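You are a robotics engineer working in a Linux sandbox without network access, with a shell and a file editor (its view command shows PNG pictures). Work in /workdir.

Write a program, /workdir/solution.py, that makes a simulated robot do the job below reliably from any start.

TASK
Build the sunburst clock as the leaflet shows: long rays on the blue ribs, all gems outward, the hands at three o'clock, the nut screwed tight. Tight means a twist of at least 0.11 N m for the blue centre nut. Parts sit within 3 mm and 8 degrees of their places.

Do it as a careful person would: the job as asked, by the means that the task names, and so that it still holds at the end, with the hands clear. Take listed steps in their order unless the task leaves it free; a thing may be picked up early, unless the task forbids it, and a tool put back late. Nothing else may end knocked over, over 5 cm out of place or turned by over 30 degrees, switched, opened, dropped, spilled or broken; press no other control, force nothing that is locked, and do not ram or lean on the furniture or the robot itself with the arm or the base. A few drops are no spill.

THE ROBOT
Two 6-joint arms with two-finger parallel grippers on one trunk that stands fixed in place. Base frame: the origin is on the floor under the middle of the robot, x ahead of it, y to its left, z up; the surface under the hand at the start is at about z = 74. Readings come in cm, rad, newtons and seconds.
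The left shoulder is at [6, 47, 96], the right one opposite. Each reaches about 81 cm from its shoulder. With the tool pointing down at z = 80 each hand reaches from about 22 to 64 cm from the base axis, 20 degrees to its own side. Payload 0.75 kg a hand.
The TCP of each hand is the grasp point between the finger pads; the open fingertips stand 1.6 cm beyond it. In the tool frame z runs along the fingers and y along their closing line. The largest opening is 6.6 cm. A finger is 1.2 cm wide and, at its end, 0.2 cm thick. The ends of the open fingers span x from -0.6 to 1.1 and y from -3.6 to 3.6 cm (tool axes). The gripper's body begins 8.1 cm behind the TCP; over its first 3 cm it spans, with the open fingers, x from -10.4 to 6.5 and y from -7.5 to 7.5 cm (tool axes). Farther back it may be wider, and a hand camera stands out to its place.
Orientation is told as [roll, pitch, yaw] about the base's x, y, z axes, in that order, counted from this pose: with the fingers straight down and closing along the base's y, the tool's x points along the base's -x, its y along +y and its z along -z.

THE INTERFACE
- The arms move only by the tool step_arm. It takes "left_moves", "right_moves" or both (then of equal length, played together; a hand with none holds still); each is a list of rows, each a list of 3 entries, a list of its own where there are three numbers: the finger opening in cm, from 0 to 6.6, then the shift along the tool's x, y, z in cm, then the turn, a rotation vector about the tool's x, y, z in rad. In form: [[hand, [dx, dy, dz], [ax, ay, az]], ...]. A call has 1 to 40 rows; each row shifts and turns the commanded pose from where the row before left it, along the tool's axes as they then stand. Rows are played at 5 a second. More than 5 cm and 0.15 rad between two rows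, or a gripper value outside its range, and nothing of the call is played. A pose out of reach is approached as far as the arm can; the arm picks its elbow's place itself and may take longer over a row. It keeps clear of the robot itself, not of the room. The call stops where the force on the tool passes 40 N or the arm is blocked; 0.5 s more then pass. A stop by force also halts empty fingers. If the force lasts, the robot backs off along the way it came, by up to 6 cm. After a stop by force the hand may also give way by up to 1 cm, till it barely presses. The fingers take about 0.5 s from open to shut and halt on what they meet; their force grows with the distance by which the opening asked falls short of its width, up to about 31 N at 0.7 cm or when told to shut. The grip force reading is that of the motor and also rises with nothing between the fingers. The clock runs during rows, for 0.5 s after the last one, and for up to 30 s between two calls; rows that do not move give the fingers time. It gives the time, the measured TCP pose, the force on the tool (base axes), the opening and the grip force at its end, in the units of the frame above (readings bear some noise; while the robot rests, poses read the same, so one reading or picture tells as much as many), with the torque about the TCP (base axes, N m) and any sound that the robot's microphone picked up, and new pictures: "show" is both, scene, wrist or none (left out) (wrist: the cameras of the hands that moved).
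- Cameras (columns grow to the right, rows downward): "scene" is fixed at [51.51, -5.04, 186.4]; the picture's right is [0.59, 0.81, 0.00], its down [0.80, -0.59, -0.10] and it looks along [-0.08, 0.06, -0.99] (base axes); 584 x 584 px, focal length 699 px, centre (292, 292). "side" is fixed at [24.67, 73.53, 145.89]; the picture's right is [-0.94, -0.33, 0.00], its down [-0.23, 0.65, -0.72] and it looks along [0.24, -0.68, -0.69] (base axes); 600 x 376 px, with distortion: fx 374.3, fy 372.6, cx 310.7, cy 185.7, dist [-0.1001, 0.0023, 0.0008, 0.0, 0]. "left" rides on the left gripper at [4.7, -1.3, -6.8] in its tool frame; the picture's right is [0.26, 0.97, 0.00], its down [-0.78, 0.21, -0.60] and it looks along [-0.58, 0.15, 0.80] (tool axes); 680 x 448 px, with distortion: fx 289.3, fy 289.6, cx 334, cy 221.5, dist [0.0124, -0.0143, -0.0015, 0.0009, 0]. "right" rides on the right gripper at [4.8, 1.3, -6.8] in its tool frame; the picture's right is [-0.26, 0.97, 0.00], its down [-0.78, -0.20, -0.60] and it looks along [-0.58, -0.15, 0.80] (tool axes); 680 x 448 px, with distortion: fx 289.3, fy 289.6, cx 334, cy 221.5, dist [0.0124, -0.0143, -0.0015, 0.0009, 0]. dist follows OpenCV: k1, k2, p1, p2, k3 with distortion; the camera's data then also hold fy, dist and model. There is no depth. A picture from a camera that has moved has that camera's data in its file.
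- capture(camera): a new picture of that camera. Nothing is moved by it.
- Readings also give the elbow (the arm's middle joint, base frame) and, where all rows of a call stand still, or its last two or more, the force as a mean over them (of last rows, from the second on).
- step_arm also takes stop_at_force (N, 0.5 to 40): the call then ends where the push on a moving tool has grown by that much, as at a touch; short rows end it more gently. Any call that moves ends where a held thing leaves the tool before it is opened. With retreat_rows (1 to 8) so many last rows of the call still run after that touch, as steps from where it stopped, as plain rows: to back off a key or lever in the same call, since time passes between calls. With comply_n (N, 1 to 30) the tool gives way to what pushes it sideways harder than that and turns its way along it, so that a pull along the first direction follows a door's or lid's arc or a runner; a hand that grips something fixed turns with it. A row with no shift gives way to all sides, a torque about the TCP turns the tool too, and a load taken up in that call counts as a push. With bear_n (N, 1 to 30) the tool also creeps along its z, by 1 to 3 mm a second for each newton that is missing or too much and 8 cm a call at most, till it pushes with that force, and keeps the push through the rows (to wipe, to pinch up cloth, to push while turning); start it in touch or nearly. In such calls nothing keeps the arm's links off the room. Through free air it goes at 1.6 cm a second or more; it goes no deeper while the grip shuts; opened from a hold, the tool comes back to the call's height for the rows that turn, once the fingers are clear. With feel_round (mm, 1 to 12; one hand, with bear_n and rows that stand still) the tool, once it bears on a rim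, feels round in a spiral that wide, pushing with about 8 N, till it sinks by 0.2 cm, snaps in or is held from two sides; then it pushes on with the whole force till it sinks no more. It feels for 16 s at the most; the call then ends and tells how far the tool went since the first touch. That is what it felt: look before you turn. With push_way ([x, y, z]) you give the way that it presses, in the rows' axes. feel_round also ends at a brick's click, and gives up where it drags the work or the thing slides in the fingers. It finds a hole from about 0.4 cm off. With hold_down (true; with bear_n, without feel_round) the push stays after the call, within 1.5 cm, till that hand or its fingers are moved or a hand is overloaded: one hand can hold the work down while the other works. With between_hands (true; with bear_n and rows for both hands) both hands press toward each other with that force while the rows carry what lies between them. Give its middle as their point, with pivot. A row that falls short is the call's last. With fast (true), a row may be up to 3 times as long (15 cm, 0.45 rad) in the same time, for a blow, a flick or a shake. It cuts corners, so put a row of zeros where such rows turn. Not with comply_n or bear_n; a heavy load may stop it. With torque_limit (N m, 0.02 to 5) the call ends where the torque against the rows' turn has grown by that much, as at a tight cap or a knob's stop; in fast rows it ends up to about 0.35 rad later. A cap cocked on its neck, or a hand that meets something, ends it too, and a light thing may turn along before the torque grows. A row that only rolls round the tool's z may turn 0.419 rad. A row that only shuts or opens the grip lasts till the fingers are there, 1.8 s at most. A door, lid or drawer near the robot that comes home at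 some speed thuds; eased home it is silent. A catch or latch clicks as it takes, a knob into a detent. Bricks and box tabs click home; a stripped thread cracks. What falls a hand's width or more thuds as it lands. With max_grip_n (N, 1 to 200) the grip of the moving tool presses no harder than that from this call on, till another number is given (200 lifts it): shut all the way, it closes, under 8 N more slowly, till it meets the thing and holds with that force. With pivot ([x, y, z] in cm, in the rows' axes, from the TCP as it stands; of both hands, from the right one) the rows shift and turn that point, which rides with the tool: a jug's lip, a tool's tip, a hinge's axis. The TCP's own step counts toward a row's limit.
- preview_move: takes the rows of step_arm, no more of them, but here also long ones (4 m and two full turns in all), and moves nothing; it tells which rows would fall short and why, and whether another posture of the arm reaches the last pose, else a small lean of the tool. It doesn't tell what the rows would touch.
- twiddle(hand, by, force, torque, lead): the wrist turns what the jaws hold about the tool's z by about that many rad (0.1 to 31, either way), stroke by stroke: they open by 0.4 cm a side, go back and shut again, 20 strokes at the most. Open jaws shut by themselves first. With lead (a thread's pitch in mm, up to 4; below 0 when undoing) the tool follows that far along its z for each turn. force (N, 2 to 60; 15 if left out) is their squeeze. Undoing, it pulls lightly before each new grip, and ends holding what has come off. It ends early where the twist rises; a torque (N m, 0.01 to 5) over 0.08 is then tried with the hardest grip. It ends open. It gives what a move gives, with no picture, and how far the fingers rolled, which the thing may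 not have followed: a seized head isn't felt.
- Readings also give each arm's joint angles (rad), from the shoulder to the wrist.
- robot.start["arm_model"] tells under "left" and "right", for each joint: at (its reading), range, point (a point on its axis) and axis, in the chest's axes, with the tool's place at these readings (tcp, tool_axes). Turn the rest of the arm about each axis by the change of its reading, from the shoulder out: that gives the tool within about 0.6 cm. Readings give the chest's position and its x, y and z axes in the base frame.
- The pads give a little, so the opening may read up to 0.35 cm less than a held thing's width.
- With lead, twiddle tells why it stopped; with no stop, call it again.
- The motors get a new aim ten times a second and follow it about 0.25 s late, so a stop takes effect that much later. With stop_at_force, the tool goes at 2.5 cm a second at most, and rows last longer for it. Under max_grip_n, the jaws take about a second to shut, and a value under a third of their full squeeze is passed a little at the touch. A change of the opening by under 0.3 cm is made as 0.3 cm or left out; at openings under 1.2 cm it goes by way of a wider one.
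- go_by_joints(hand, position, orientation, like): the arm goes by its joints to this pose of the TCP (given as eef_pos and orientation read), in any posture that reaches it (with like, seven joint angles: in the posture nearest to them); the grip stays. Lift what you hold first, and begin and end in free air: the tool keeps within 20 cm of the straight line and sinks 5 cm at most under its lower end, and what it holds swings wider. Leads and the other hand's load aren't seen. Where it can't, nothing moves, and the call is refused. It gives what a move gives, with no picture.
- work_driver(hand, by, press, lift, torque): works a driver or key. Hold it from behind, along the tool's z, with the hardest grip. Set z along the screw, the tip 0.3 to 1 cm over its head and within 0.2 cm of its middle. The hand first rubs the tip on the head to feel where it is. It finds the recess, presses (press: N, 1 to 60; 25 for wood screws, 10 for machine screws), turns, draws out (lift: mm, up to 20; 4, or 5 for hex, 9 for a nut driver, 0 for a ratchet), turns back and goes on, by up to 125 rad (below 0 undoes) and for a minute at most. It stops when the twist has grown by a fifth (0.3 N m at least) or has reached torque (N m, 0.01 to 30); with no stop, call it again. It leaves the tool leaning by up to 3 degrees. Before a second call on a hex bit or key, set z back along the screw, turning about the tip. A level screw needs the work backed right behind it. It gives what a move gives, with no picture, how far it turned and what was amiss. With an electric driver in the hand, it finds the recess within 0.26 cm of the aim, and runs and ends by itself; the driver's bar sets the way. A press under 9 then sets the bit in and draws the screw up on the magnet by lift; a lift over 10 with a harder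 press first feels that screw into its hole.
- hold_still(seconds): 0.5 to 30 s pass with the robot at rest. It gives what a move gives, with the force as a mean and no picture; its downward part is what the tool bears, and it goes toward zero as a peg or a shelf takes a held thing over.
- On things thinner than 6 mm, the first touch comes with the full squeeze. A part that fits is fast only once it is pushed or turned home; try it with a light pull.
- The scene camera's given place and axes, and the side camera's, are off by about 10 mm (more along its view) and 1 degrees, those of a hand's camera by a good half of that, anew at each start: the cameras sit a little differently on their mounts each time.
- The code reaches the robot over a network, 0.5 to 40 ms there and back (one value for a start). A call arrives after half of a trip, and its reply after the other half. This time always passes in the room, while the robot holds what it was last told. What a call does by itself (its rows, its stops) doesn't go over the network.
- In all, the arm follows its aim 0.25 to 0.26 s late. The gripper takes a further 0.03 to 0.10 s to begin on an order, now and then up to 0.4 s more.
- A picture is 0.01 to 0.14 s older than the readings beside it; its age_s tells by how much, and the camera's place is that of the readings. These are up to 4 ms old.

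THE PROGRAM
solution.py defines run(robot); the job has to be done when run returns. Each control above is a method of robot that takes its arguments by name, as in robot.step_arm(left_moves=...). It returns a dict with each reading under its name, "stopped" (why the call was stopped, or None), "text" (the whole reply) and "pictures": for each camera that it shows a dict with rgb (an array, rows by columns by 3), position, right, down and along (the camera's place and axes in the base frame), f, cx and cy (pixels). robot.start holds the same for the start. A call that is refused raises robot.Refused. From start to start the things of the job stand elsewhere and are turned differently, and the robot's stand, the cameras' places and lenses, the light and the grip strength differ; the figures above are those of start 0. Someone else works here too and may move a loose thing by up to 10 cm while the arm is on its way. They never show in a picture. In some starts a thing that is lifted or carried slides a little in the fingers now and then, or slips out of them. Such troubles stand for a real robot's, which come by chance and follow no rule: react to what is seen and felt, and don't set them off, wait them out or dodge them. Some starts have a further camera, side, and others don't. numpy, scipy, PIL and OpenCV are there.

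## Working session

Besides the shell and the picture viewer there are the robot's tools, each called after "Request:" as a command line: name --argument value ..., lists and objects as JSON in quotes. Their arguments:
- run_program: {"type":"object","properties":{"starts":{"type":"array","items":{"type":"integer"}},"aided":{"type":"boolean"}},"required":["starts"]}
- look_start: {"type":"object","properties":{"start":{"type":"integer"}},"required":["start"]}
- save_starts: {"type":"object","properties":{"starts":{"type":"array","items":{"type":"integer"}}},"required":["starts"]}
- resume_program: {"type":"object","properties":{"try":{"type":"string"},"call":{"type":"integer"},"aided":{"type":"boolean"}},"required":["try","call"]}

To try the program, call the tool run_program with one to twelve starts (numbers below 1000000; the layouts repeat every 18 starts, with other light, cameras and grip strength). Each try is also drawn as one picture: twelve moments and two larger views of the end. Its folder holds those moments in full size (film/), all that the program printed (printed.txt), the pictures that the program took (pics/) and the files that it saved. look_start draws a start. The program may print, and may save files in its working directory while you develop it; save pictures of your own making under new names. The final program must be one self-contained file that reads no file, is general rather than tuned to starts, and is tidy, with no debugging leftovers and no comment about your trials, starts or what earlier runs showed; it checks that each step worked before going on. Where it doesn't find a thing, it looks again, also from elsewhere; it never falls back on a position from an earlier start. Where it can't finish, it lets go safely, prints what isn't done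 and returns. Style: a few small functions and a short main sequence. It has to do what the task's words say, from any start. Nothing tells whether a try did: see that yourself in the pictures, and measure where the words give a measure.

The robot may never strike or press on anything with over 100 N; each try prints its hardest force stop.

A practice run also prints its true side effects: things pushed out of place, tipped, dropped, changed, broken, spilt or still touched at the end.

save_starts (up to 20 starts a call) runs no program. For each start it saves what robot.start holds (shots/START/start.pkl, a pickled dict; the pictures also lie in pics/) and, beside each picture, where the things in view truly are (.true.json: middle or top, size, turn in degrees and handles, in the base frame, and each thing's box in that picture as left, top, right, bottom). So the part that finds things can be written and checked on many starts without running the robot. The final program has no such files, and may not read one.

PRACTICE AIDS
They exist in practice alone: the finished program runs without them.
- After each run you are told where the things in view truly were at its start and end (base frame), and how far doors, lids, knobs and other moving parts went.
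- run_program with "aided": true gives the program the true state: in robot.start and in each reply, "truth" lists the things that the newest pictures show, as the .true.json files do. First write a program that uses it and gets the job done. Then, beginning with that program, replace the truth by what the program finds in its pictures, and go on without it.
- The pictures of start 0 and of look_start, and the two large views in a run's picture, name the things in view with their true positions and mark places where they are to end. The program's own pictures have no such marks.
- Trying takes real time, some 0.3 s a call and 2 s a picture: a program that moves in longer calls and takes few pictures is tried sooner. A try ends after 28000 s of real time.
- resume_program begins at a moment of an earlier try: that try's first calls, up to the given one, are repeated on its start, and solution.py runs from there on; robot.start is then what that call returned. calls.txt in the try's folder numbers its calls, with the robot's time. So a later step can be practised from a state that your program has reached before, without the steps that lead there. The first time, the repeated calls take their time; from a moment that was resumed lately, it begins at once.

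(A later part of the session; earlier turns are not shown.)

```bash
cd /workdir; cat src/a_geom.py src/b_vision.py
```

```text
"""Builds the sunburst clock: long rays, short rays, dial, hour hand, minute hand, nut.

The scene camera tells roughly where things lie. Each hand's camera is calibrated on the bare
clock body, then measures every part before it is gripped, in the grip, and on its seat.
Units are cm and rad; a pose is a 4x4 matrix, a twist a shift and a rotation vector.
"""
from contextlib import suppress
from dataclasses import dataclass, replace
from functools import cache
from itertools import count, product

import cv2
import numpy as np
from numpy.linalg import inv, norm
from scipy.optimize import least_squares, linear_sum_assignment
from scipy.spatial.transform import Rotation

random = np.random.default_rng(0)


class Mishap(Exception):
    """A step did not work; it is worth looking again and trying anew."""


class Stuck(Exception):
    """The job cannot go on."""


# ---------------------------------------------------------------- poses

def pose(*values):
    """The pose of a twist, given as an array (or a stack of them) or as its first numbers."""
    t = np.array(values[0] if np.ndim(values[0]) else (values + (0,) * 6)[:6], float)
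    m = np.tile(np.eye(4), t.shape[:-1] + (1, 1))
    m[..., :3, :3] = Rotation.from_rotvec(t[..., 3:]).as_matrix()
    m[..., :3, 3] = t[..., :3]
    return m


def twist(m):
    return np.concatenate([m[..., :3, 3], Rotation.from_matrix(m[..., :3, :3]).as_rotvec()], -1)


def turn(x=0.0, y=0.0, z=0.0):
    return pose(0, 0, 0, x, y, z)


def spins(angles):
    return pose(np.outer(angles, (0, 0, 0, 0, 0, 1)))


def raised(m, height):
    return pose(0, 0, height) @ m


def levelled(m, z):
    return pose(*m[:2, 3], z, 0, 0, np.arctan2(m[1, 0], m[0, 0]))


def apart(a, b):
    return norm(a[..., :3, 3] - b[..., :3, 3], axis=-1)


def apply(m, points):
    return points @ np.swapaxes(m[..., :3, :3], -1, -2) + m[..., None, :3, 3]


# ---------------------------------------------------------------- what things look like
# A shape is a convex point set and the mix of red, green and blue in which it outshines what
# borders on it (None: it only hides; ANY: it just differs). Later shapes cover earlier ones.

PALE, GREY, BRIGHT = (-1, 1, 1), (-1.5, 1.5, 0), (0, 0, 1)
DARK, BLUE, PINK = (-1, 0, 0), (-1, 0, 1), (0.3, -1.3, 1)
GLOSSY_BLACK, MIRROR, ANY = (-1.8, 1.2, 0.2), (-0.8, 0, 0), (0, 0, 0)


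def box(xs, ys, zs):
    return np.array(list(product(xs, ys, zs)), float)


def square(width, *zs):
    return box((-width / 2, width / 2), (-width / 2, width / 2), zs)


def rings(*radii_and_heights, sides=24, x=0.0):
    angles = np.arange(sides) * 2 * np.pi / sides
    return np.array([[x + r * np.cos(a), r * np.sin(a), z]
                     for r, z in radii_and_heights for a in angles])


def placed(shapes, frame):
    return [(apply(frame, points), colour) for points, colour in shapes]


def corners(shapes):
    return np.vstack([points for points, _ in shapes])


def bar_shapes(length, width, height):
    ends, sides = (-length / 2, length / 2), (-width / 2, width / 2)
    return [(box(ends, sides, (-height / 2, height / 2)), None), (box(ends, sides, [height / 2]), PALE)]


def ray_shapes(length, tiles, gem_colour):
    starts = np.linspace(2.56 - length / 2, length / 2 - 2.43, tiles)
    return [*bar_shapes(length, 1.3, 1.16),
            *[(box((x, x + 0.9), (-0.45, 0.45), [0.63]), MIRROR) for x in starts],
            (rings((0.59, 0.63), (0.3, 0.92), sides=12, x=length / 2 - 0.72), gem_colour)]


def hand_shapes(length, hole, colour):
    faces = (0.05, 0.3)
    pointer = np.vstack([box([1], (-0.3, 0.3), faces), box([length - 1.2], (-0.46, 0.46), faces),
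                         box([length], [0], faces)])
    return [(pointer, colour), (rings((1.1, 0), (1.1, 0.9)), colour), (square(hole, 0.9), ANY)]


def finger_shapes(opening):
    """The two fingers in the tool frame; only their tapered ends are known well."""
    def cut(z):
        along = (1.6 - z) / 3.1
        return box((-0.16 - 1.075 * along, 0.83 + 0.628 * along),
                   opening / 2 + np.array([0.007 + 0.291 * along, 0.167 + 1.34 * along]), [z])
    return [(np.vstack([cut(low), cut(high)]) * [1, side, 1], colour)
            for low, high, colour in ((1.6, -1.5, DARK), (-1.4, -5.5, None)) for side in (-1, 1)]


RIB = np.vstack([box((5.0, 8.6), (-0.246, 0.246), (0, 0.56)), box((5.21, 8.39), (-0.03, 0.03), [0.78])])
CLOCK = [(rings((10.46, 0), (10.46, -0.5), sides=48), GREY),
         *[(apply(turn(z=hour * np.pi / 6), RIB), BRIGHT if hour % 3 else BLUE) for hour in range(12)],
         (np.vstack([square(1.4, 0, 2.5), rings((0.3, 5.4), sides=8)]), None)]
MAT, TABLE = -2.1, -3.1   # heights in the clock's frame
BOARD = box((-15.8, 16), (-43, 43), [MAT])
RIM_AND_LEAFLET = [box((16 + step, 40), (-60, 60), [MAT + 0.6 + 1.7 * max(step - 2, 0)]) for step in range(15)]


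@dataclass(eq=False)
class Kind:
    """A kind of part. Its frame has x toward the gem, the 12 or the pointer, and z up."""
    name: str
    shapes: list
    width: float              # between the fingers
    floor: float              # height that the fingertips have to stay above
    headings: tuple           # ways that the hand may face when it grips
    seats: list               # where it ends, in the clock's frame
    entry: float              # height over its seat at which it first meets the rib or the post
    offsets: tuple = (0.0,)   # places along x where it may be gripped
    rolls: tuple = (0.0,)     # how it may be rolled when it is met or seated, for some more reach
    upright: "Kind" = None    # what it is when it has not fallen over
    righting: tuple = (0.0, 0.0)   # the turn with which it is put down so that it comes upright

    def __post_init__(self):
        self.upright = self.upright or self
        self.bottom = corners(self.shapes)[:, 2].min()


@dataclass(eq=False)
class Part:
    kind: Kind
    pose: np.ndarray

    @property
    def shapes(self):
        return placed(self.kind.shapes, self.pose)


def ray_kind(name, length, tiles, gem_colour, hours):
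    seats = [turn(z=hour * np.pi / 6) @ pose(4.2 + length / 2, 0, 0.58) for hour in hours]
    return Kind(name, ray_shapes(length, tiles, gem_colour), 1.3, -0.58, (0, np.pi), seats, 0.8,
                offsets=(-2.5, -1.5, -0.5, 0.5), rolls=(0, 0.1, -0.1))


ANY_WAY = tuple(np.radians(np.arange(0, 360, 15)))
ALONG_POINTER = tuple(a for a in ANY_WAY if abs(np.cos(a)) > 0.7)
LONG = ray_kind("long ray", 9.8, 5, BLUE, (0, 3, 6, 9))
SHORT = ray_kind("short ray", 7.3, 3, DARK, (1, 2, 4, 5, 7, 8, 10, 11))
DIAL = Kind("dial", [(rings((6, 0), (6, 0.4)), PALE), (rings((0.3, 0.45), (0.15, 0.65), sides=8, x=5.5), PINK),
                     (rings((1.55, 1.5)), MIRROR), (square(1.5, 1.5), ANY)], 3.1, 0.5, ANY_WAY, [pose(0, 0, 1.2)], 4.2)
HOUR = Kind("hour hand", hand_shapes(3.6, 1.1, GLOSSY_BLACK), 2.2, 0, ALONG_POINTER,
            [pose(0, 0, 2.7, 0, 0, -np.pi / 2)], 2.7)
MINUTE = Kind("minute hand", hand_shapes(5.4, 0.8, PINK), 2.2, 0, ALONG_POINTER, [pose(0, 0, 3.6)], 1.8)
NUT = Kind("nut", [(rings((1.2, 0), (1.2, 1.6), (0.55, 2.2), sides=12), BLUE)], 2.35, 0, ANY_WAY[1::2],
           [pose(0, 0, 5.0)], 0.3)   # its seat is where its thread starts
RAYS, ORDER = (LONG, SHORT), (LONG, SHORT, DIAL, HOUR, MINUTE, NUT)
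FALLEN = {ray: replace(ray, shapes=bar_shapes(np.ptp(corners(ray.shapes)[:, 0]), 1.22, 1.3), width=1.2, floor=-0.3,
                       offsets=(0.0,), righting=(-0.95, 0)) for ray in RAYS}   # on its side, the gem toward -y


# ---------------------------------------------------------------- seeing

def camera_place(picture):
    axes = np.array([picture["right"], picture["down"], picture["along"]]).T
    return pose(*picture["position"], *Rotation.from_matrix(axes).as_rotvec())


def fill(canvas, spots, value):
    hull = cv2.convexHull(np.clip(spots * 16, -1e5, 1e5).round().astype(np.int32))
    cv2.fillConvexPoly(canvas, hull, value, shift=4)


class View:
    """An undistorted picture and its camera's place. A fourth layer marks the usable pixels."""

    def __init__(self, picture, place):
        self.place, self.f, self.centre = place, picture["f"], np.array([picture["cx"], picture["cy"]])
        lens = np.array([[self.f, 0, picture["cx"]], [0, picture.get("fy", self.f), picture["cy"]], [0, 0, 1]])
        ideal = lens.copy()
        ideal[1, 1] = self.f
        image = np.dstack([picture["rgb"], np.ones(picture["rgb"].shape[:2])]).astype(np.float32)
        self.image = cv2.undistort(image, lens, np.array(picture.get("dist", np.zeros(5))), None, ideal)

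    def project(self, points):
        seen = apply(inv(self.place), points)
        return seen[..., :2] / np.maximum(seen[..., 2:], 0.3) * self.f + self.centre

    def hide(self, shapes, frame):
        mask = np.zeros(self.image.shape[:2], np.uint8)
        for points, _ in shapes:
            fill(mask, self.project(apply(frame, points)), 1)
        self.image[cv2.dilate(mask, np.ones((5, 5))) > 0, 3] = 0
        return self

    def from_above(self, xs, ys, z):
        """The picture as it falls on a level plane; rows follow y and columns x."""
        grid = np.stack(np.broadcast_arrays(xs[None], ys[:, None], z), -1)
        return pixels(self.image, self.project(grid))


def pixels(image, spots):
    return cv2.remap(image, spots.astype(np.float32), None, cv2.INTER_LINEAR)


class Outline:
    """Spots along the visible edges of some shapes in one view, and how they move with a twist."""

    def __init__(self, view, shapes, frame, spacing):
        layers, found = np.full(view.image.shape[:2], -1, np.float32), []
        for layer, (points, colour) in enumerate(shapes):
            spots = view.project(apply(frame, points))
            fill(layers, spots, layer)
            loop = cv2.convexHull(spots.astype(np.float32), returnPoints=False)[:, 0]
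            loop = np.r_[loop, loop[0]]
            sides = np.diff(spots[loop], axis=0)
            run = np.r_[0, np.cumsum(norm(sides, axis=1))]
            if colour:
                at = np.linspace(0, run[-1], 2 * int(np.clip(run[-1] / spacing, 8, 150)) + 1)[1::2]
                found.append(np.c_[np.array([np.interp(at, run, axis) for axis in points[loop].T]).T,
                                   sides[np.searchsorted(run, at) - 1, ::-1] * [1, -1],
                                   np.tile([*colour, layer], (len(at), 1))])
        points, normals, colours, layer = np.split(np.vstack(found), [3, 5, 8], axis=1)
        normals = normals / (norm(normals, axis=1, keepdims=True) + 1e-9)
        spots = view.project(apply(frame, points))
        near = spots + np.multiply.outer([-1.5, 1.5, 3], normals)
        keep = ((pixels(layers, near) <= layer.T) & (pixels(view.image, near)[..., 3] > 0.9)).all(0)
        keep[0] |= not keep.any()
        self.view, self.spots, self.normals = view, spots[keep], normals[keep]
        self.colours = colours[keep].astype(np.float32)
        self.unsigned, self.certain = ~self.colours.any(1), norm(self.colours, axis=1) >= 1
        self.flow = (view.project(apply(frame @ pose(1e-4 * np.eye(6)), points[keep])) - self.spots) / 1e-4
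        self.across = (self.flow * self.normals).sum(-1).T

    def contrast(self, moves, blur):
        """The step in colour across each spot, after each of some moves in the picture."""
        image = cv2.blur(self.view.image, (2 * blur + 1,) * 2)
        inner, outer = (pixels(image, moves + (self.spots + side * (blur + 0.5) * self.normals)) for side in (-1, 1))
        change = (inner - outer)[..., :3]
        steps = np.einsum("mnc,nc->mn", change, self.colours)
        steps[:, self.unsigned] = norm(change[:, self.unsigned], axis=-1) / 2
        return steps * (inner[..., 3] * outer[..., 3]) ** 2

    def on_edge(self):
        before, here, after = self.contrast(np.multiply.outer([-2.5, 0, 2.5], self.normals), 1)
        return (here > 12) & (here > before) & (here > after)


@dataclass
class Fit:
    pose: np.ndarray
    support: float            # share of the outline that lies on an edge of the right colour
    score: float
    information: np.ndarray   # inverse covariance of the pose's twist


def fit(views, shapes, guess, sigma, reach):
    """Moves a guessed pose, uncertain by the twist sigma or reach pixels, till the outlines match."""
    sigma, best = np.array(sigma), np.zeros((1, 6))
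    for scale in np.geomspace(reach, 0.15, int(3 * np.log(reach / 0.15))):
        outlines = [Outline(view, shapes, guess @ pose(best[0]), 4 + scale) for view in views]
        across = np.vstack([o.across for o in outlines])
        spread = inv(6 * across.T @ across / len(across) / scale ** 2 + np.diag(2 / sigma ** 2))
        size = 600 if scale > 1 else 200
        trials = np.vstack([best, best[random.integers(len(best), size=size)]
                            + random.normal(size=(size, 6)) @ np.linalg.cholesky(spread).T])
        scores = -2 * ((trials / sigma) ** 2).sum(1)
        for o in outlines:
            steps = o.contrast(np.tensordot(trials - best[0], o.flow, 1), max(1, round(scale / 2)))
            scores += np.arcsinh(np.maximum(steps, -10) / 20).sum(1) * (1 + scale / 4)
        best = trials[np.argsort(-scores)[:20 if scale > 1 else 5]]
    on_edge, certain = np.hstack([(o.on_edge(), o.certain) for o in outlines])
    return Fit(guess @ pose(best[0]), on_edge[certain].sum() / max(certain.sum(), 20), scores.max() - 0.4 * certain.sum(),
               across[on_edge].T @ across[on_edge] / 1.5 ** 2)


def stencil(group, cell, size):
    """How much of each cell some convex point sets cover, seen from above."""
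    mask = np.zeros((8 * size + 4,) * 2, np.float32)
    for points in group:
        fill(mask, 4 * (points[:, :2] / cell + size) + 1.5, 1)
    return cv2.resize(mask, None, fx=0.25, fy=0.25, interpolation=cv2.INTER_AREA)


def search(view, shapes, centre, half, cell=0.25, turns=np.radians(np.arange(0, 360, 5))):
    """Level poses round centre at which the shapes match the picture, as (score, pose), best first."""
    size = int(norm(corners(shapes)[:, :2], axis=1).max() / cell) + 1
    xs, ys = (centre[i] + np.arange(-half[i] / cell - size, half[i] / cell + size) * cell for i in (0, 1))
    scores, total, frames = 0, 0, spins(turns)
    for colour in {colour for _, colour in shapes} - {None, ANY}:
        group = [points for points, c in shapes if c == colour]
        plan = view.from_above(xs, ys, centre[2] + np.vstack(group)[:, 2].mean())
        slope = np.gradient(cv2.GaussianBlur(plan[..., :3] @ np.float32(colour), (0, 0), 0.7))
        slope = slope / (np.hypot(*slope) + 8) * cv2.erode(plan[..., 3], None)
        inflow = -np.gradient(slope[0], axis=0) - np.gradient(slope[1], axis=1)
        weight = sum(cv2.arcLength(cv2.convexHull(np.float32(p[:, :2] / cell)), True) for p in group) ** 0.5
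        masks = [stencil([apply(frame, points) for points in group], cell, size) for frame in frames]
        scores += np.array([cv2.matchTemplate(inflow, mask, cv2.TM_CCORR) for mask in masks]) / weight
        total += weight
    top = scores.max(0)
    peaks = sorted(np.argwhere(top == cv2.dilate(top, np.ones((5, 5)))), key=lambda peak: -top[tuple(peak)])
    return [(top[j, i] / total, pose(xs[i + size], ys[j + size], centre[2], 0, 0, turns[scores[:, j, i].argmax()]))
            for j, i in peaks[:100]]
```

```bash
cd /workdir; cat src/c_arm.py
```

```text
# ---------------------------------------------------------------- moving

DOWN = turn(y=np.pi)
REACH = 60.1   # of the wrist from the shoulder, just short of a straight elbow
BEND = 2.15    # the most that the wrist bends
OPEN = 6.6
BODY = box(np.linspace(-10.4, 6.5, 9), np.linspace(-7.5, 7.5, 8), [-8.1])
LEAD = np.array([[-0.002, -0.024, 0, 0, 0, 0], [0.002, 0.004, 0, 0, 0, 0]])   # to overcome friction, either way


class Arm:
    """One arm. Its readings are off by a fixed angle at each joint, which calibration finds."""

    def __init__(self, robot, side):
        model = robot.start["arm_model"][side]
        shoulder, elbow, wrist = np.array(model["point"])[[1, 3, 5]]
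        self.links = norm([elbow - shoulder, wrist - elbow, model["tcp"] - wrist], axis=1)
        self.shoulder = shoulder + robot.start["chest position"]
        self.home = pose(20, 68 * np.sign(shoulder[1]), 105) @ DOWN
        self.robot, self.side, self.opening = robot, side, OPEN
        self.read(robot.start)
        self.aim, self.lead, self.offsets = self.joints, np.zeros(6), np.zeros(6)
        self.mount = inv(self.tool) @ camera_place(robot.start["pictures"][side])

    def forward(self, q):
        upper, fore = (Rotation.from_euler("ZY", np.stack([q[..., 0], slope], -1))
                       for slope in (q[..., 1], q[..., 1] + q[..., 2]))
        hand = fore * Rotation.from_euler("ZYZ", q[..., 3:])
        tcp = sum(link.apply([0, 0, length]) for link, length in zip((upper, fore, hand), self.links))
        return pose(np.concatenate([self.shoulder + tcp, hand.as_rotvec()], -1))

    def wrist(self, tool):
        return tool[..., :3, 3] - self.links[2] * tool[..., :3, 2] - self.shoulder

    def inverse(self, tool, reach=REACH):
        """Joint angles for a tool pose, or for the nearest one at that height which is in reach."""
        x, y, z = self.wrist(tool).T
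        span = np.minimum(norm([x, y, z], axis=0), reach)
        first, second = (np.arccos(np.minimum((a * a + span ** 2 - b * b) / (2 * a * span), 1))
                         for a, b in (self.links[:2], self.links[1::-1]))
        swing, slope = np.arctan2(y, x), np.arccos(z / span)
        fore = Rotation.from_euler("ZY", np.stack([swing, slope + second], -1))
        hand = (fore.inv() * Rotation.from_matrix(tool[..., :3, :3])).as_euler("ZYZ")
        return np.concatenate([np.stack([swing, slope - first, first + second], -1), hand], -1)

    def strain(self, tools, lift):
        """How awkward tool poses are, and those up to lift above them; far over 20 is impossible."""
        q = self.inverse(tools) - self.offsets
        span = np.maximum(*(norm(self.wrist(raised(tools, h)), axis=-1) for h in (0, lift)))
        from_trunk = norm((self.wrist(tools) + self.shoulder)[..., :2], axis=-1)
        over = np.maximum([span - 59.5, 28 - from_trunk, abs(q[..., 5]) - 2.85, q[..., 4] - 2.05, 0.3 - q[..., 4]], 0).sum(0)
        return 20 * (1 + tools[..., 2, 2]) + 0.5 * np.maximum(span - 57, 0) + 200 * over

    def read(self, reply):
        angles = Rotation.from_euler("xyz", reply[self.side + "_orientation"]).as_rotvec()
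        self.joints = self.inverse(pose(*reply[self.side + "_eef_pos"], *angles) @ DOWN, np.inf)
        self.reply, self.width = reply, reply[self.side + "_opening"]

    @property
    def tool(self):
        return self.forward(self.joints + self.offsets)

    @property
    def aimed(self):
        return self.forward(self.aim + self.offsets)

    def line(self, start, goal, step):
        """Joint angles along a straight line, the wrist rolling the way round that its range allows."""
        first, last = self.forward(np.array([start, goal]) * [1, 1, 1, 1, 1, 0])
        way = twist(inv(first) @ last)
        for n in count(int(norm(way[:3]) / step) + 2):
            path = self.inverse(first @ pose(np.linspace(0 * way, way, n)))
            path[:, 5] += np.linspace(start[5], goal[5], n)
            path[0], path[-1] = start, goal
            path[1:, 4] = np.minimum(path[1:, 4], BEND)
            if norm(self.steps(path)[:, 3:], axis=1).max() < 0.135:
                return path

    def steps(self, path):
        tools = self.forward(np.array(path))
        return twist(inv(tools[:-1]) @ tools[1:])

    def move(self, *tools, opening=None, step=4.0, wait=1, **options):
        """Goes through tool poses, then waits some rows."""
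        orders = [self.aim + self.lead]
        for tool in tools:
            for joints in self.line(self.aim, self.inverse(tool) - self.offsets, step)[1:]:
                lead = np.clip(self.lead + 6 * (joints - self.aim), *LEAD)
                orders += [self.aim + lead] * bool(norm(lead - self.lead) > 0.01) + [joints + lead]
                self.aim, self.lead = joints, lead
        self.opening = self.opening if opening is None else opening
        rows = [[self.opening, s[:3], s[3:]] for s in self.steps(orders + orders[-1:] * wait).round(7).tolist()]
        for i in range(0, len(rows), 40):
            self.read(self.robot.step_arm(**{self.side + "_moves": rows[i:i + 40]}, **options))
            if self.reply["stopped"] or "out of reach" in self.reply["text"]:
                self.rebase()
                raise Mishap(self.reply["stopped"] or "a pose is out of reach")

    def rebase(self):
        self.aim, self.lead = self.joints, np.zeros(6)

    @property
    def lag(self):
        """The twist by which the aim lies beyond the tool."""
        return twist(inv(self.tool) @ self.aimed)

    @property
    def torque(self):
        """The torque against the tool's clockwise turn."""
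        return -self.tool[:3, 2] @ self.reply[self.side + "_ft_torque"]

    def glide(self, tool):
        """Goes slowly to a pose nearby, allowing for the lag. Returns the new lag."""
        self.move(tool @ pose(self.lag), step=1.0)
        return self.lag

    def grip(self, opening):
        self.move(opening=opening, wait=3)

    def take(self, tool):
        for height in (0.7, 0):
            self.glide(raised(tool, height))
        self.grip(0)

    def picture(self):
        return self.robot.capture(camera=self.side)["pictures"][self.side]

    def view(self, picture, joints):
        tool = self.forward(joints + self.offsets)
        return View(picture, tool @ self.mount).hide(finger_shapes(self.width + 0.05), tool)

    def look(self):
        return self.view(self.picture(), self.joints)


def gripper_points(opening):
    """Points on the fingers, the camera and the gripper's body, in the tool frame."""
    fingers = [np.linspace(points[:4], points[4:], 4).reshape(-1, 3) for points, _ in finger_shapes(opening)]
    return np.vstack([*fingers, box(np.linspace(2.5, 7.5, 4), np.linspace(-3.5, 3.5, 5), [-5.5]), BODY])


class Terrain:
    """The height of some solids, each grown sideways by a margin, at each place round the clock."""
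    CELL = 0.25

    def __init__(self, clock, solids, margin=0.25):
        self.corner = clock[:2, 3] - (40, 80)
        self.heights = np.full((640, 320), clock[2, 3] + TABLE, np.float32)
        for points in sorted(solids, key=lambda p: p[:, 2].max()):
            fill(self.heights, (points[:, :2] - self.corner) / self.CELL, points[:, 2].max())
        self.heights = cv2.dilate(self.heights, np.ones((2 * round(margin / self.CELL) + 1,) * 2))

    def under(self, points):
        i, j = np.clip(((points[..., :2] - self.corner) / self.CELL).round().astype(int), 0, (319, 639)).T
        return self.heights[j, i].T

    def depth(self, frames, points):
        """How far the deepest of the points would stick in something, for each frame."""
        spots = apply(frames, points)
        return (self.under(spots) - spots[..., 2]).max(-1)


# ---------------------------------------------------------------- calibrating

CLOCK_VIEWS = ((-2.4, 0.45, 0.0), (-1.6, 0.3, 0.7), (-0.8, 0.55, -0.3), (0.0, 0.2, 0.0),
               (0.8, 0.55, 0.3), (1.6, 0.3, -0.7), (2.4, 0.45, 0.0))   # roll, lean, lean's bearing
MOUNT_SIGMA = np.array([0.5, 0.5, 0.5, 0.008, 0.008, 0.008])
OFFSET_SIGMA = np.array([0.03, 0.012, 0.012, 0.06, 0.06, 0.06])


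def clock_views(arm, clock):
    ahead = np.arctan2(*(clock[:2, 3] - arm.shoulder[:2])[::-1])
    return [pose(*clock[:3, 3], 0, 0, ahead + bearing) @ turn(y=-lean) @ turn(z=roll - bearing) @ DOWN @ pose(4, 0, -14)
            for roll, lean, bearing in CLOCK_VIEWS]


def sighting(view, found):
    """A fitted pose in the camera's frame, and the matrix that scales its errors to unit size."""
    covariance = inv(found.information + np.eye(6)) + np.diag([0.03] * 3 + [0.002] * 3) ** 2
    return inv(view.place) @ found.pose, inv(np.linalg.cholesky(covariance))


def sight_fingers(arm, pictures):
    """Finds the tool frame from the hand's camera; in the mean picture only the fingers stay sharp."""
    view = View({**pictures[0], "rgb": np.mean([p["rgb"] for p in pictures], 0)}, arm.mount)
    found = fit([view], finger_shapes(arm.width), np.eye(4), MOUNT_SIGMA, 40)
    if found.support < 0.4:
        raise Stuck(f"the {arm.side} camera does not show the fingers")
    return sighting(view, found)


def adjust(arms, clock, fingers, sightings):
    """Sets the arms' offsets and mounts so that all sightings agree. Returns the clock's pose."""
    mounts = {arm: inv(fingers[arm][0]) for arm in arms}

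    def errors(x):
        seen = []
        for arm, values in zip(arms, x[4:].reshape(-1, 12)):
            arm.offsets, arm.mount = values[:6], pose(values[6:]) @ mounts[arm]
            joints, poses, scales = map(np.array, zip(*sightings[arm]))
            cameras = arm.forward(joints + arm.offsets) @ arm.mount
            off = twist(inv(cameras @ poses) @ clock @ pose(*x[:3], 0, 0, x[3]))
            seen += [*np.einsum("nij,nj->ni", scales, off), fingers[arm][1] @ values[6:], arm.offsets / OFFSET_SIGMA]
        return np.r_[np.ravel(seen), x[:4] / (3, 3, 0.25, 0.05)]

    x = np.zeros(4 + 12 * len(arms))
    for loss in ("soft_l1", "cauchy"):
        x = least_squares(errors, x, loss=loss, f_scale=2, x_scale="jac", max_nfev=30).x
    errors(x)
    return clock @ pose(*x[:3], 0, 0, x[3])


def calibrate(arms, clock, shots):
    """shots: for each arm, (joint angles, picture) pairs that show the bare clock. Returns its pose."""
    fingers = {arm: sight_fingers(arm, [picture for _, picture in shots[arm]]) for arm in arms}
    for arm in arms:
        arm.mount = inv(fingers[arm][0])
    for sigma, reach in (((3, 3, 2, 0.08, 0.08, 0.08), 50), ((0.5, 0.5, 0.5, 0.02, 0.02, 0.02), 8)):
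        sightings = {arm: [] for arm in arms}
        for arm in arms:
            for joints, picture in shots[arm]:
                view = arm.view(picture, joints)
                found = fit([view], CLOCK, clock, sigma, reach)
                if found.support > 0.55:
                    sightings[arm].append((joints, *sighting(view, found)))
            if len(sightings[arm]) < (2 if reach > 10 else 5):
                raise Stuck(f"the {arm.side} camera does not show the clock well enough")
        clock = adjust(arms, clock, fingers, sightings)
    return clock
```

```bash
cd /workdir; sed -n 1,330p src/d_job.py
```

```text
# ---------------------------------------------------------------- keeping track of the parts

GEM_SEEN = 10
FLIPS = spins([0, np.pi])


def gem_showing(view, ray, at):
    """How clearly a view shows a ray's gem where a pose has it."""
    return fit([view], ray.shapes[-1:], at, (0.25, 0.08, 0.1, 0.01, 0.01, 0.01), 4).score


class Bench:
    """What is known of the clock and its parts. Built parts have their poses in the clock's frame."""

    def __init__(self, clock):
        self.clock, self.loose, self.built = clock, [], []
        self.mistaken = []   # parts that were not what and where they seemed to be

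    @property
    def shapes(self):
        return CLOCK + [shape for part in self.built for shape in part.shapes]

    def terrain(self, without=None, margin=0.25):
        fixed = [BOARD, *RIM_AND_LEAFLET, *(points for points, _ in self.shapes)]
        loose = [points for part in self.loose if part is not without for points, _ in part.shapes]
        return Terrain(self.clock, [apply(self.clock, points) for points in fixed] + loose, margin)

    def free_seats(self, kind):
        return [seat for seat in kind.seats if not any(part.pose is seat for part in self.built)]

    def missing(self):
        return [kind for kind in ORDER for _ in self.free_seats(kind)]

    def accept(self, part):
        """Counts a loose part as built if it lies on a free seat. A nut there may be on its thread."""
        limits = (1.1, 1.1, 1.8, 1, 1, np.inf) if part.kind is NUT else (0.3, 0.3, 0.4, 0.2, 0.1, 0.15)
        for seat in self.free_seats(part.kind.upright):
            if part.kind in ORDER and (abs(twist(inv(self.clock @ seat) @ part.pose)) < limits).all():
                self.loose.remove(part)
                self.built.append(Part(part.kind, seat))
        return part not in self.loose

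    def bare_rays(self):
        """The built rays, as long as the dial does not cover them."""
        return [part for part in self.built if DIAL in self.missing()]

    def blank(self, view):
        """Takes the built rays out of a view, lest they pass for loose ones."""
        for part in self.bare_rays():
            view.hide([(corners(part.kind.shapes) * (1.05, 1.3, 1), None)], self.clock @ part.pose)
        return view

    def check_rays(self, view):
        """Forgets built rays that a view does not show on their seats."""
        for part in self.bare_rays():
            if fit([view], part.kind.shapes, self.clock @ part.pose, (0.15, 0.15, 0.1, 0.01, 0.01, 0.02), 2).support < 0.35:
                self.built.remove(part)

    def find_parts(self, views):
        """Takes the best matches that do not lie on one another as the loose parts."""
        matches, wanted, self.loose = [], self.missing(), []
        for view, look in product(map(self.blank, views), [k for k in (*ORDER, *FALLEN.values()) if k.upright in wanted]):
            kind = look.upright
            centre = apply(self.clock, np.array([[-3.5, 0, MAT - kind.bottom]]))[0]
            weight = (1.15 if kind is LONG else 1) * (1 if look is kind else 0.5)
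            for score, at in search(view, look.shapes, centre, (18.5, 52)):
                doubts = sum(p.kind.upright is kind and apart(p.pose, at) < 2.5 for p in self.mistaken)
                matches.append((score * weight * 0.75 ** doubts, Part(kind, at)))
        ground, taken = self.terrain(), []
        for _, part in sorted(matches, key=lambda match: -match[0]):
            inner = apply(part.pose, corners(part.kind.shapes) * (0.7, 0.7, 1))
            if part.kind in wanted and np.mean(Terrain(self.clock, taken).under(inner) > self.clock[2, 3] + MAT) < 0.4:
                wanted.remove(part.kind)
                taken.append(corners(part.shapes))
                self.loose.append(Part(part.kind, levelled(part.pose, np.median(ground.under(inner)) - part.kind.bottom)))

    def recognise(self, part, view):
        """Looks for a part round its supposed place, on whatever it may lie there."""
        below = self.terrain(part).under(corners(part.shapes))
        floors = {round(z, 1) for z in (part.pose[2, 3] + part.kind.bottom, *np.quantile(below, (0.2, 0.8), method="nearest"))}

        def best_match(kind):
            return max((search(view, kind.shapes, (*part.pose[:2, 3], floor - kind.bottom), (3, 3), 0.2)[0]
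                        for floor in floors), key=lambda match: match[0])[1]

        if part.kind.upright not in RAYS:
            return self.measure(Part(part.kind, best_match(part.kind)), [view])
        fits = [(self.measure(Part(ray, at), [view]), ray) for ray in RAYS if self.free_seats(ray)
                for look in (ray, FALLEN[ray]) for at in best_match(look) @ FLIPS]
        found, part.kind = max(fits, key=lambda f: f[0].score + 3 * max(gem_showing(view, f[1], f[0].pose), GEM_SEEN))
        return found

    def measure(self, part, views):
        """A part's pose in some views; that it lies flat on the mat or the table is the likelier."""
        kind = part.kind
        rest = Terrain(self.clock, [apply(self.clock, BOARD)]).under(part.pose[:3, 3]) - kind.bottom
        flat = fit(views, kind.shapes, levelled(part.pose, rest), (0.3, 0.3, 0.1, 0.01, 0.01, 0.1), 6)
        free = fit(views, kind.shapes, part.pose, (0.5, 0.5, 0.6, 0.15, 0.25, 0.1), 12)
        return free if free.score > 1.08 * flat.score + 3 and free.pose[2, 3] > rest - 0.6 else flat

    def locate(self, part, views):
        """Sets a part's pose from the views of a hand's camera."""
        found = self.recognise(part, views[0]) if len(views) == 1 else self.measure(part, views)
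        if found.support < (0.4 if part.kind is part.kind.upright else 0.5):
            self.mistaken.append(part)
            raise Mishap(f"the {part.kind.name} is not where it was")
        part.pose = found.pose
        self.loose = [p for p in self.loose if p is part or apart(p.pose, part.pose) > 1]

    def follow_clock(self, view):
        """The clock body stands loose, so it is measured again before each part goes on."""
        found = fit([view], self.shapes, self.clock, (0.2, 0.2, 0.1, 0.003, 0.003, 0.015), 8)
        if found.support > 0.5:
            self.clock = levelled(found.pose, self.clock[2, 3])

    def free_spots(self, part):
        """Poses on the mat where a part can be put down with room round it."""
        kind, tipped = part.kind, turn(*part.kind.righting)
        points = apply(tipped, corners(kind.shapes))
        low, high = points.min(0) - (1.5, 3, 0), points.max(0) + (1.5, 3, 0)
        room = box(np.linspace(low[0], high[0], 14), np.linspace(low[1], high[1], 9), [low[2] + 0.3])
        spots = pose(np.array([[x, y, MAT - low[2], 0, 0, heading] for x, y, heading in
                               product(np.arange(-13, 9, 2.5), np.arange(-39, 40, 3), ANY_WAY[::2])]))
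        spots = self.clock @ spots[(abs(apply(spots, points)[..., :2]) < BOARD.max(0)[:2] - 1.5).all((1, 2))]
        return spots[self.terrain(part).depth(spots, room) < 0] @ tipped


# ---------------------------------------------------------------- choosing grips

TILTS = np.radians([0, 6, -6, 12, -12, 19, -19, 26, -26, 33, -33])
PAD = pose(0.33, 0, 1.25)   # the middle of the fingertips' faces, in the tool frame
HOVER = 1.8                 # height over a part, or over its seat's entry, for the last look
RELAY_COST = 5              # of putting a part down for another grip or the other hand
IMPOSSIBLE = 40


@cache
def grips(kind):
    """Tool poses in a part's frame, with the fingertips just above its floor, and a cost for each."""
    poses, costs = [], []
    for heading, offset, tilt in product(kind.headings, kind.offsets, TILTS):
        height = kind.floor + 0.2 + 0.35 * np.cos(tilt) + 0.5 * abs(np.sin(tilt))
        poses.append(pose(offset, 0, height, 0, 0, heading) @ turn(y=tilt) @ DOWN @ inv(PAD) @ pose(0.25 * (kind is NUT)))
        costs.append(0.3 * abs(offset + 1.5) + 20 * abs(tilt) * (kind is NUT))
    return np.array(poses), np.array(costs)


def rolled(kind, at):
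    return at @ np.array([turn(x=roll) for roll in kind.rolls])


def hold_costs(arms, tools, lift, terrain, points):
    """What it costs each arm to take some tool poses, given in an array of any shape."""
    flat = tools.reshape(-1, 4, 4)
    clash = 15 * np.maximum(terrain.depth(flat, points), 0)
    return np.array([arm.strain(flat, lift) + clash for arm in arms]).reshape(len(arms), *tools.shape[:-2])


def grip_costs(arms, kind, at, lift, terrain):
    """What it costs to hold a part at a pose: by arm, grip and roll."""
    poses, own = grips(kind)
    costs = hold_costs(arms, rolled(kind, at) @ poses[:, None], lift, terrain, gripper_points(kind.width + 1.3))
    return costs + own[:, None] / 2 + 20 * np.abs(kind.rolls)


def pick_costs(arms, bench, part):
    return grip_costs(arms, part.kind, part.pose, HOVER, bench.terrain(part))


def seat_costs(arms, bench, kind, seat, part=None):
    places = bench.clock @ seat @ spins((-0.6, 0.6) if kind is NUT else [0])
    return np.max([grip_costs(arms, kind, at, kind.entry + HOVER, bench.terrain(part)) for at in places], 0)


def choose(arms, bench, parts, active):
    """The next of some like parts and its seat, paired so that few parts have to change hands."""
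    kind = parts[0].kind.upright
    seats = bench.free_seats(kind)
    for part in parts:
        if part.kind is not kind or apart(part.pose, bench.clock) < 12:
            return part, min(seats, key=lambda seat: apart(bench.clock @ seat, part.pose))
    picks = np.array([pick_costs(arms, bench, part).min(-1) for part in parts])[:, None]
    puts = np.array([seat_costs(arms, bench, kind, seat).min(-1) for seat in seats])[None]
    costs = np.minimum((picks + puts).min(-1), picks.min(-1) + puts.min((-2, -1))[..., None] + RELAY_COST)
    swap = [100 * (arm is not active) for arm in arms]
    i, j = min(zip(*linear_sum_assignment(costs.min(-1))),
               key=lambda pair: costs[pair].min() + swap[costs[pair].argmin()])
    return parts[i], seats[j]


@dataclass
class Route:
    arm: Arm
    tool: np.ndarray   # its pose at the part, in the part's frame
    grip: np.ndarray   # the same once the fingers have shut
    spot: np.ndarray   # where the part is put down on the way, or None
    cost: float


def route(arms, bench, part, seat):
    """The cheapest way to move a part to its seat, or to a spot from which it can go there."""
    kind, (poses, own), spot = part.kind, grips(part.kind), None
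    pick, put = pick_costs(arms, bench, part), seat_costs(arms, bench, kind.upright, seat, part).min(-1)
    costs = pick.min(-1) + put if kind is kind.upright else np.inf
    if np.min(costs) > pick.min() + put.min() + RELAY_COST:
        spots = random.permutation(bench.free_spots(part))[:400]
        there = hold_costs(arms, spots[:, None] @ poses, HOVER, bench.terrain(part), BODY[abs(BODY[:, 1]) > 7]) + own / 2
        first, second = pick.min(-1)[:, None] + there, (put[:, None] + there if kind is kind.upright else 0 * there)
        totals = first.min((0, 2)) + second.min((0, 2)) + 0.03 * apart(spots, bench.clock)
        if totals.min() + RELAY_COST / 2 < np.min(costs):
            costs, spot = first[:, totals.argmin()], spots[totals.argmin()]
    side, grip = np.unravel_index(costs.argmin(), costs.shape)
    roll = turn(x=kind.rolls[pick[side, grip].argmin()])
    return Route(arms[side], roll @ poses[grip], poses[grip], spot, costs.min())


def stroke(arm, axis, grip):
    """The longest run of turns, clockwise about an upright axis, that an arm can make with a grip."""
    turns = spins(np.radians(np.arange(360, -360, -15)))
    runs = np.split(turns, np.flatnonzero(arm.strain(axis @ turns @ grip, 1) > 8))
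    return max((run[1:20] for run in runs), key=len)


# ---------------------------------------------------------------- handling

SEATED = 0.3   # a part that stays less than this above its seat is home
THREAD = 0.5   # how far the nut goes down on its thread
TIGHT = 0.18   # N m as the wrist reads it, which is up to 0.05 more than the nut gets


def lower(arm, tool, entry):
    """Works a held part down to a tool pose, circling where it catches. Returns the height left."""
    lag = pose(np.mean([arm.glide(raised(tool, entry + above)) for above in (1.0, 0.4)], 0))
    height, aim, stalls = entry + 0.4, entry + 0.3, 0
    while height > SEATED and stalls < 4:
        radius, goal = 0.15 + 0.07 * stalls, max(height - 0.8, -0.4)
        angles = random.uniform(0, 2 * np.pi) + np.linspace(0, 2 * np.pi, 7)
        circle = [pose(radius * np.cos(a), radius * np.sin(a), h) for a, h in zip(angles, np.linspace(aim, goal, 7))]
        arm.move(*(np.array([*circle, pose(0, 0, goal)]) @ tool @ lag))
        before, height = height, (arm.tool - tool)[2, 3]
        stalled = height > before - 0.2
        aim, stalls = (height + 0.1, stalls + 1) if stalled else (goal, 0)
    return height


def screw(arm, axis, turns):
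    """Makes a stroke with the gripped nut, step by step and pushing lightly. Tells whether it came tight."""
    push, grip = pose(*(arm.aimed - arm.tool)[:3, 3]), inv(axis @ turns[0]) @ arm.tool
    for tool in raised(push, -0.3) @ axis @ turns[1:] @ grip:
        arm.move(tool)
        if arm.torque > TIGHT:
            return True
    return False


class Job:
    def __init__(self, robot):
        self.robot, self.arms = robot, [Arm(robot, "left"), Arm(robot, "right")]
        self.bench, self.scene_shift = Bench(pose(46, 0, 74 - TABLE)), np.eye(4)
        self.active = None    # the arm that is over the table
        self.held = None      # the part in its hand, posed in the tool frame
        self.pending = None   # a part that was put down on the way, and its seat
        self.tight = False

    def scene(self):
        self.use(None)
        picture = self.robot.capture(camera="scene")["pictures"]["scene"]
        return View(picture, self.scene_shift @ camera_place(picture))

    def start(self):
        """Finds the clock body and calibrates both arms and the scene camera on it."""
        for arm in self.arms:
            arm.move(raised(arm.aimed, 5), arm.home)
        view = self.scene()
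        guess = search(view, CLOCK, self.bench.clock[:3, 3], (25, 35), turns=np.radians(np.arange(-45, 45, 3)))[0][1]
        seen = fit([view], CLOCK, guess, (0.5, 0.5, 2, 0.005, 0.005, 0.05), 4)
        if seen.support < 0.5:
            raise Stuck("the clock body is not to be seen")
        self.bench.clock, shots = guess, {arm: [] for arm in self.arms}
        for arm in self.arms:
            for tool in clock_views(arm, guess):
                self.travel(arm, tool, margin=3)
                shots[arm].append((arm.joints, arm.picture()))
        self.bench.clock = calibrate(self.arms, guess, shots)
        self.scene_shift = self.bench.clock @ inv(seen.pose)
        view.place = self.scene_shift @ view.place
        self.bench.find_parts([view])

    def survey(self, closely=False):
        """Finds the loose parts anew: with the scene camera, or with the hands' cameras."""
        views = [self.scene()]
        self.bench.check_rays(views[0])
        for y in (-42, -26, -10, 6, 22, 38) * closely:
            arm = self.arms[y < 0]
            self.travel(arm, self.bench.clock @ pose(-8, y + 2, 17) @ turn(y=-0.45) @ DOWN, opening=OPEN)
            views.append(arm.look())
        self.bench.find_parts(views[closely:])
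        self.pending = None

    def use(self, arm):
        """Only one arm is over the table at a time."""
        if self.active not in (None, arm):
            self.travel(self.active, self.active.home)
        self.active = arm

    def travel(self, arm, tool, margin=2.0, drop=0.0, opening=None):
        """Goes up, across and down to a tool pose, no higher than it takes to clear everything."""
        self.use(arm)
        points = np.vstack([gripper_points(max(arm.opening, opening or 0)), *([corners(self.held.shapes)] if self.held else [])])
        level = max(arm.aimed[2, 3], tool[2, 3] + drop)
        ends = np.array([raised(m, level - m[2, 3]) for m in (arm.aimed, tool)])
        path = arm.forward(arm.line(*arm.inverse(ends), 0.7))
        up, over = raised(ends, max(self.bench.terrain(margin=1.5).depth(path, points).max() + margin, 0))
        stops = [up] * 2 * (apart(up, arm.aimed) > 0.3).item() + [over] * 2 * (apart(over, tool) > 0.3).item()
        arm.move(*stops, tool, opening=opening, wait=2)
        if apart(arm.tool, arm.aimed) > 1.5:
            arm.rebase()

    def find(self, part, seat):
        """Looks at a part from above till it is well in the picture. Returns the views."""
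        for _ in range(3):
            way, supposed = route(self.arms, self.bench, part, seat), replace(part)
            above = part.pose @ way.tool
            above[:3, 3] = part.pose[:3, 3] - above[:3, :3] @ (-2.3, -3 * np.sign(way.arm.mount[1, 3]), 9.5)
            self.travel(way.arm, above, opening=OPEN)
            view = self.bench.blank(way.arm.look())
            self.bench.locate(part, [view])
            if part.kind is supposed.kind.upright and apart(part.pose, supposed.pose) < 1.8:
                break
        if part.kind in RAYS and gem_showing(view, part.kind, part.pose) < GEM_SEEN:
```

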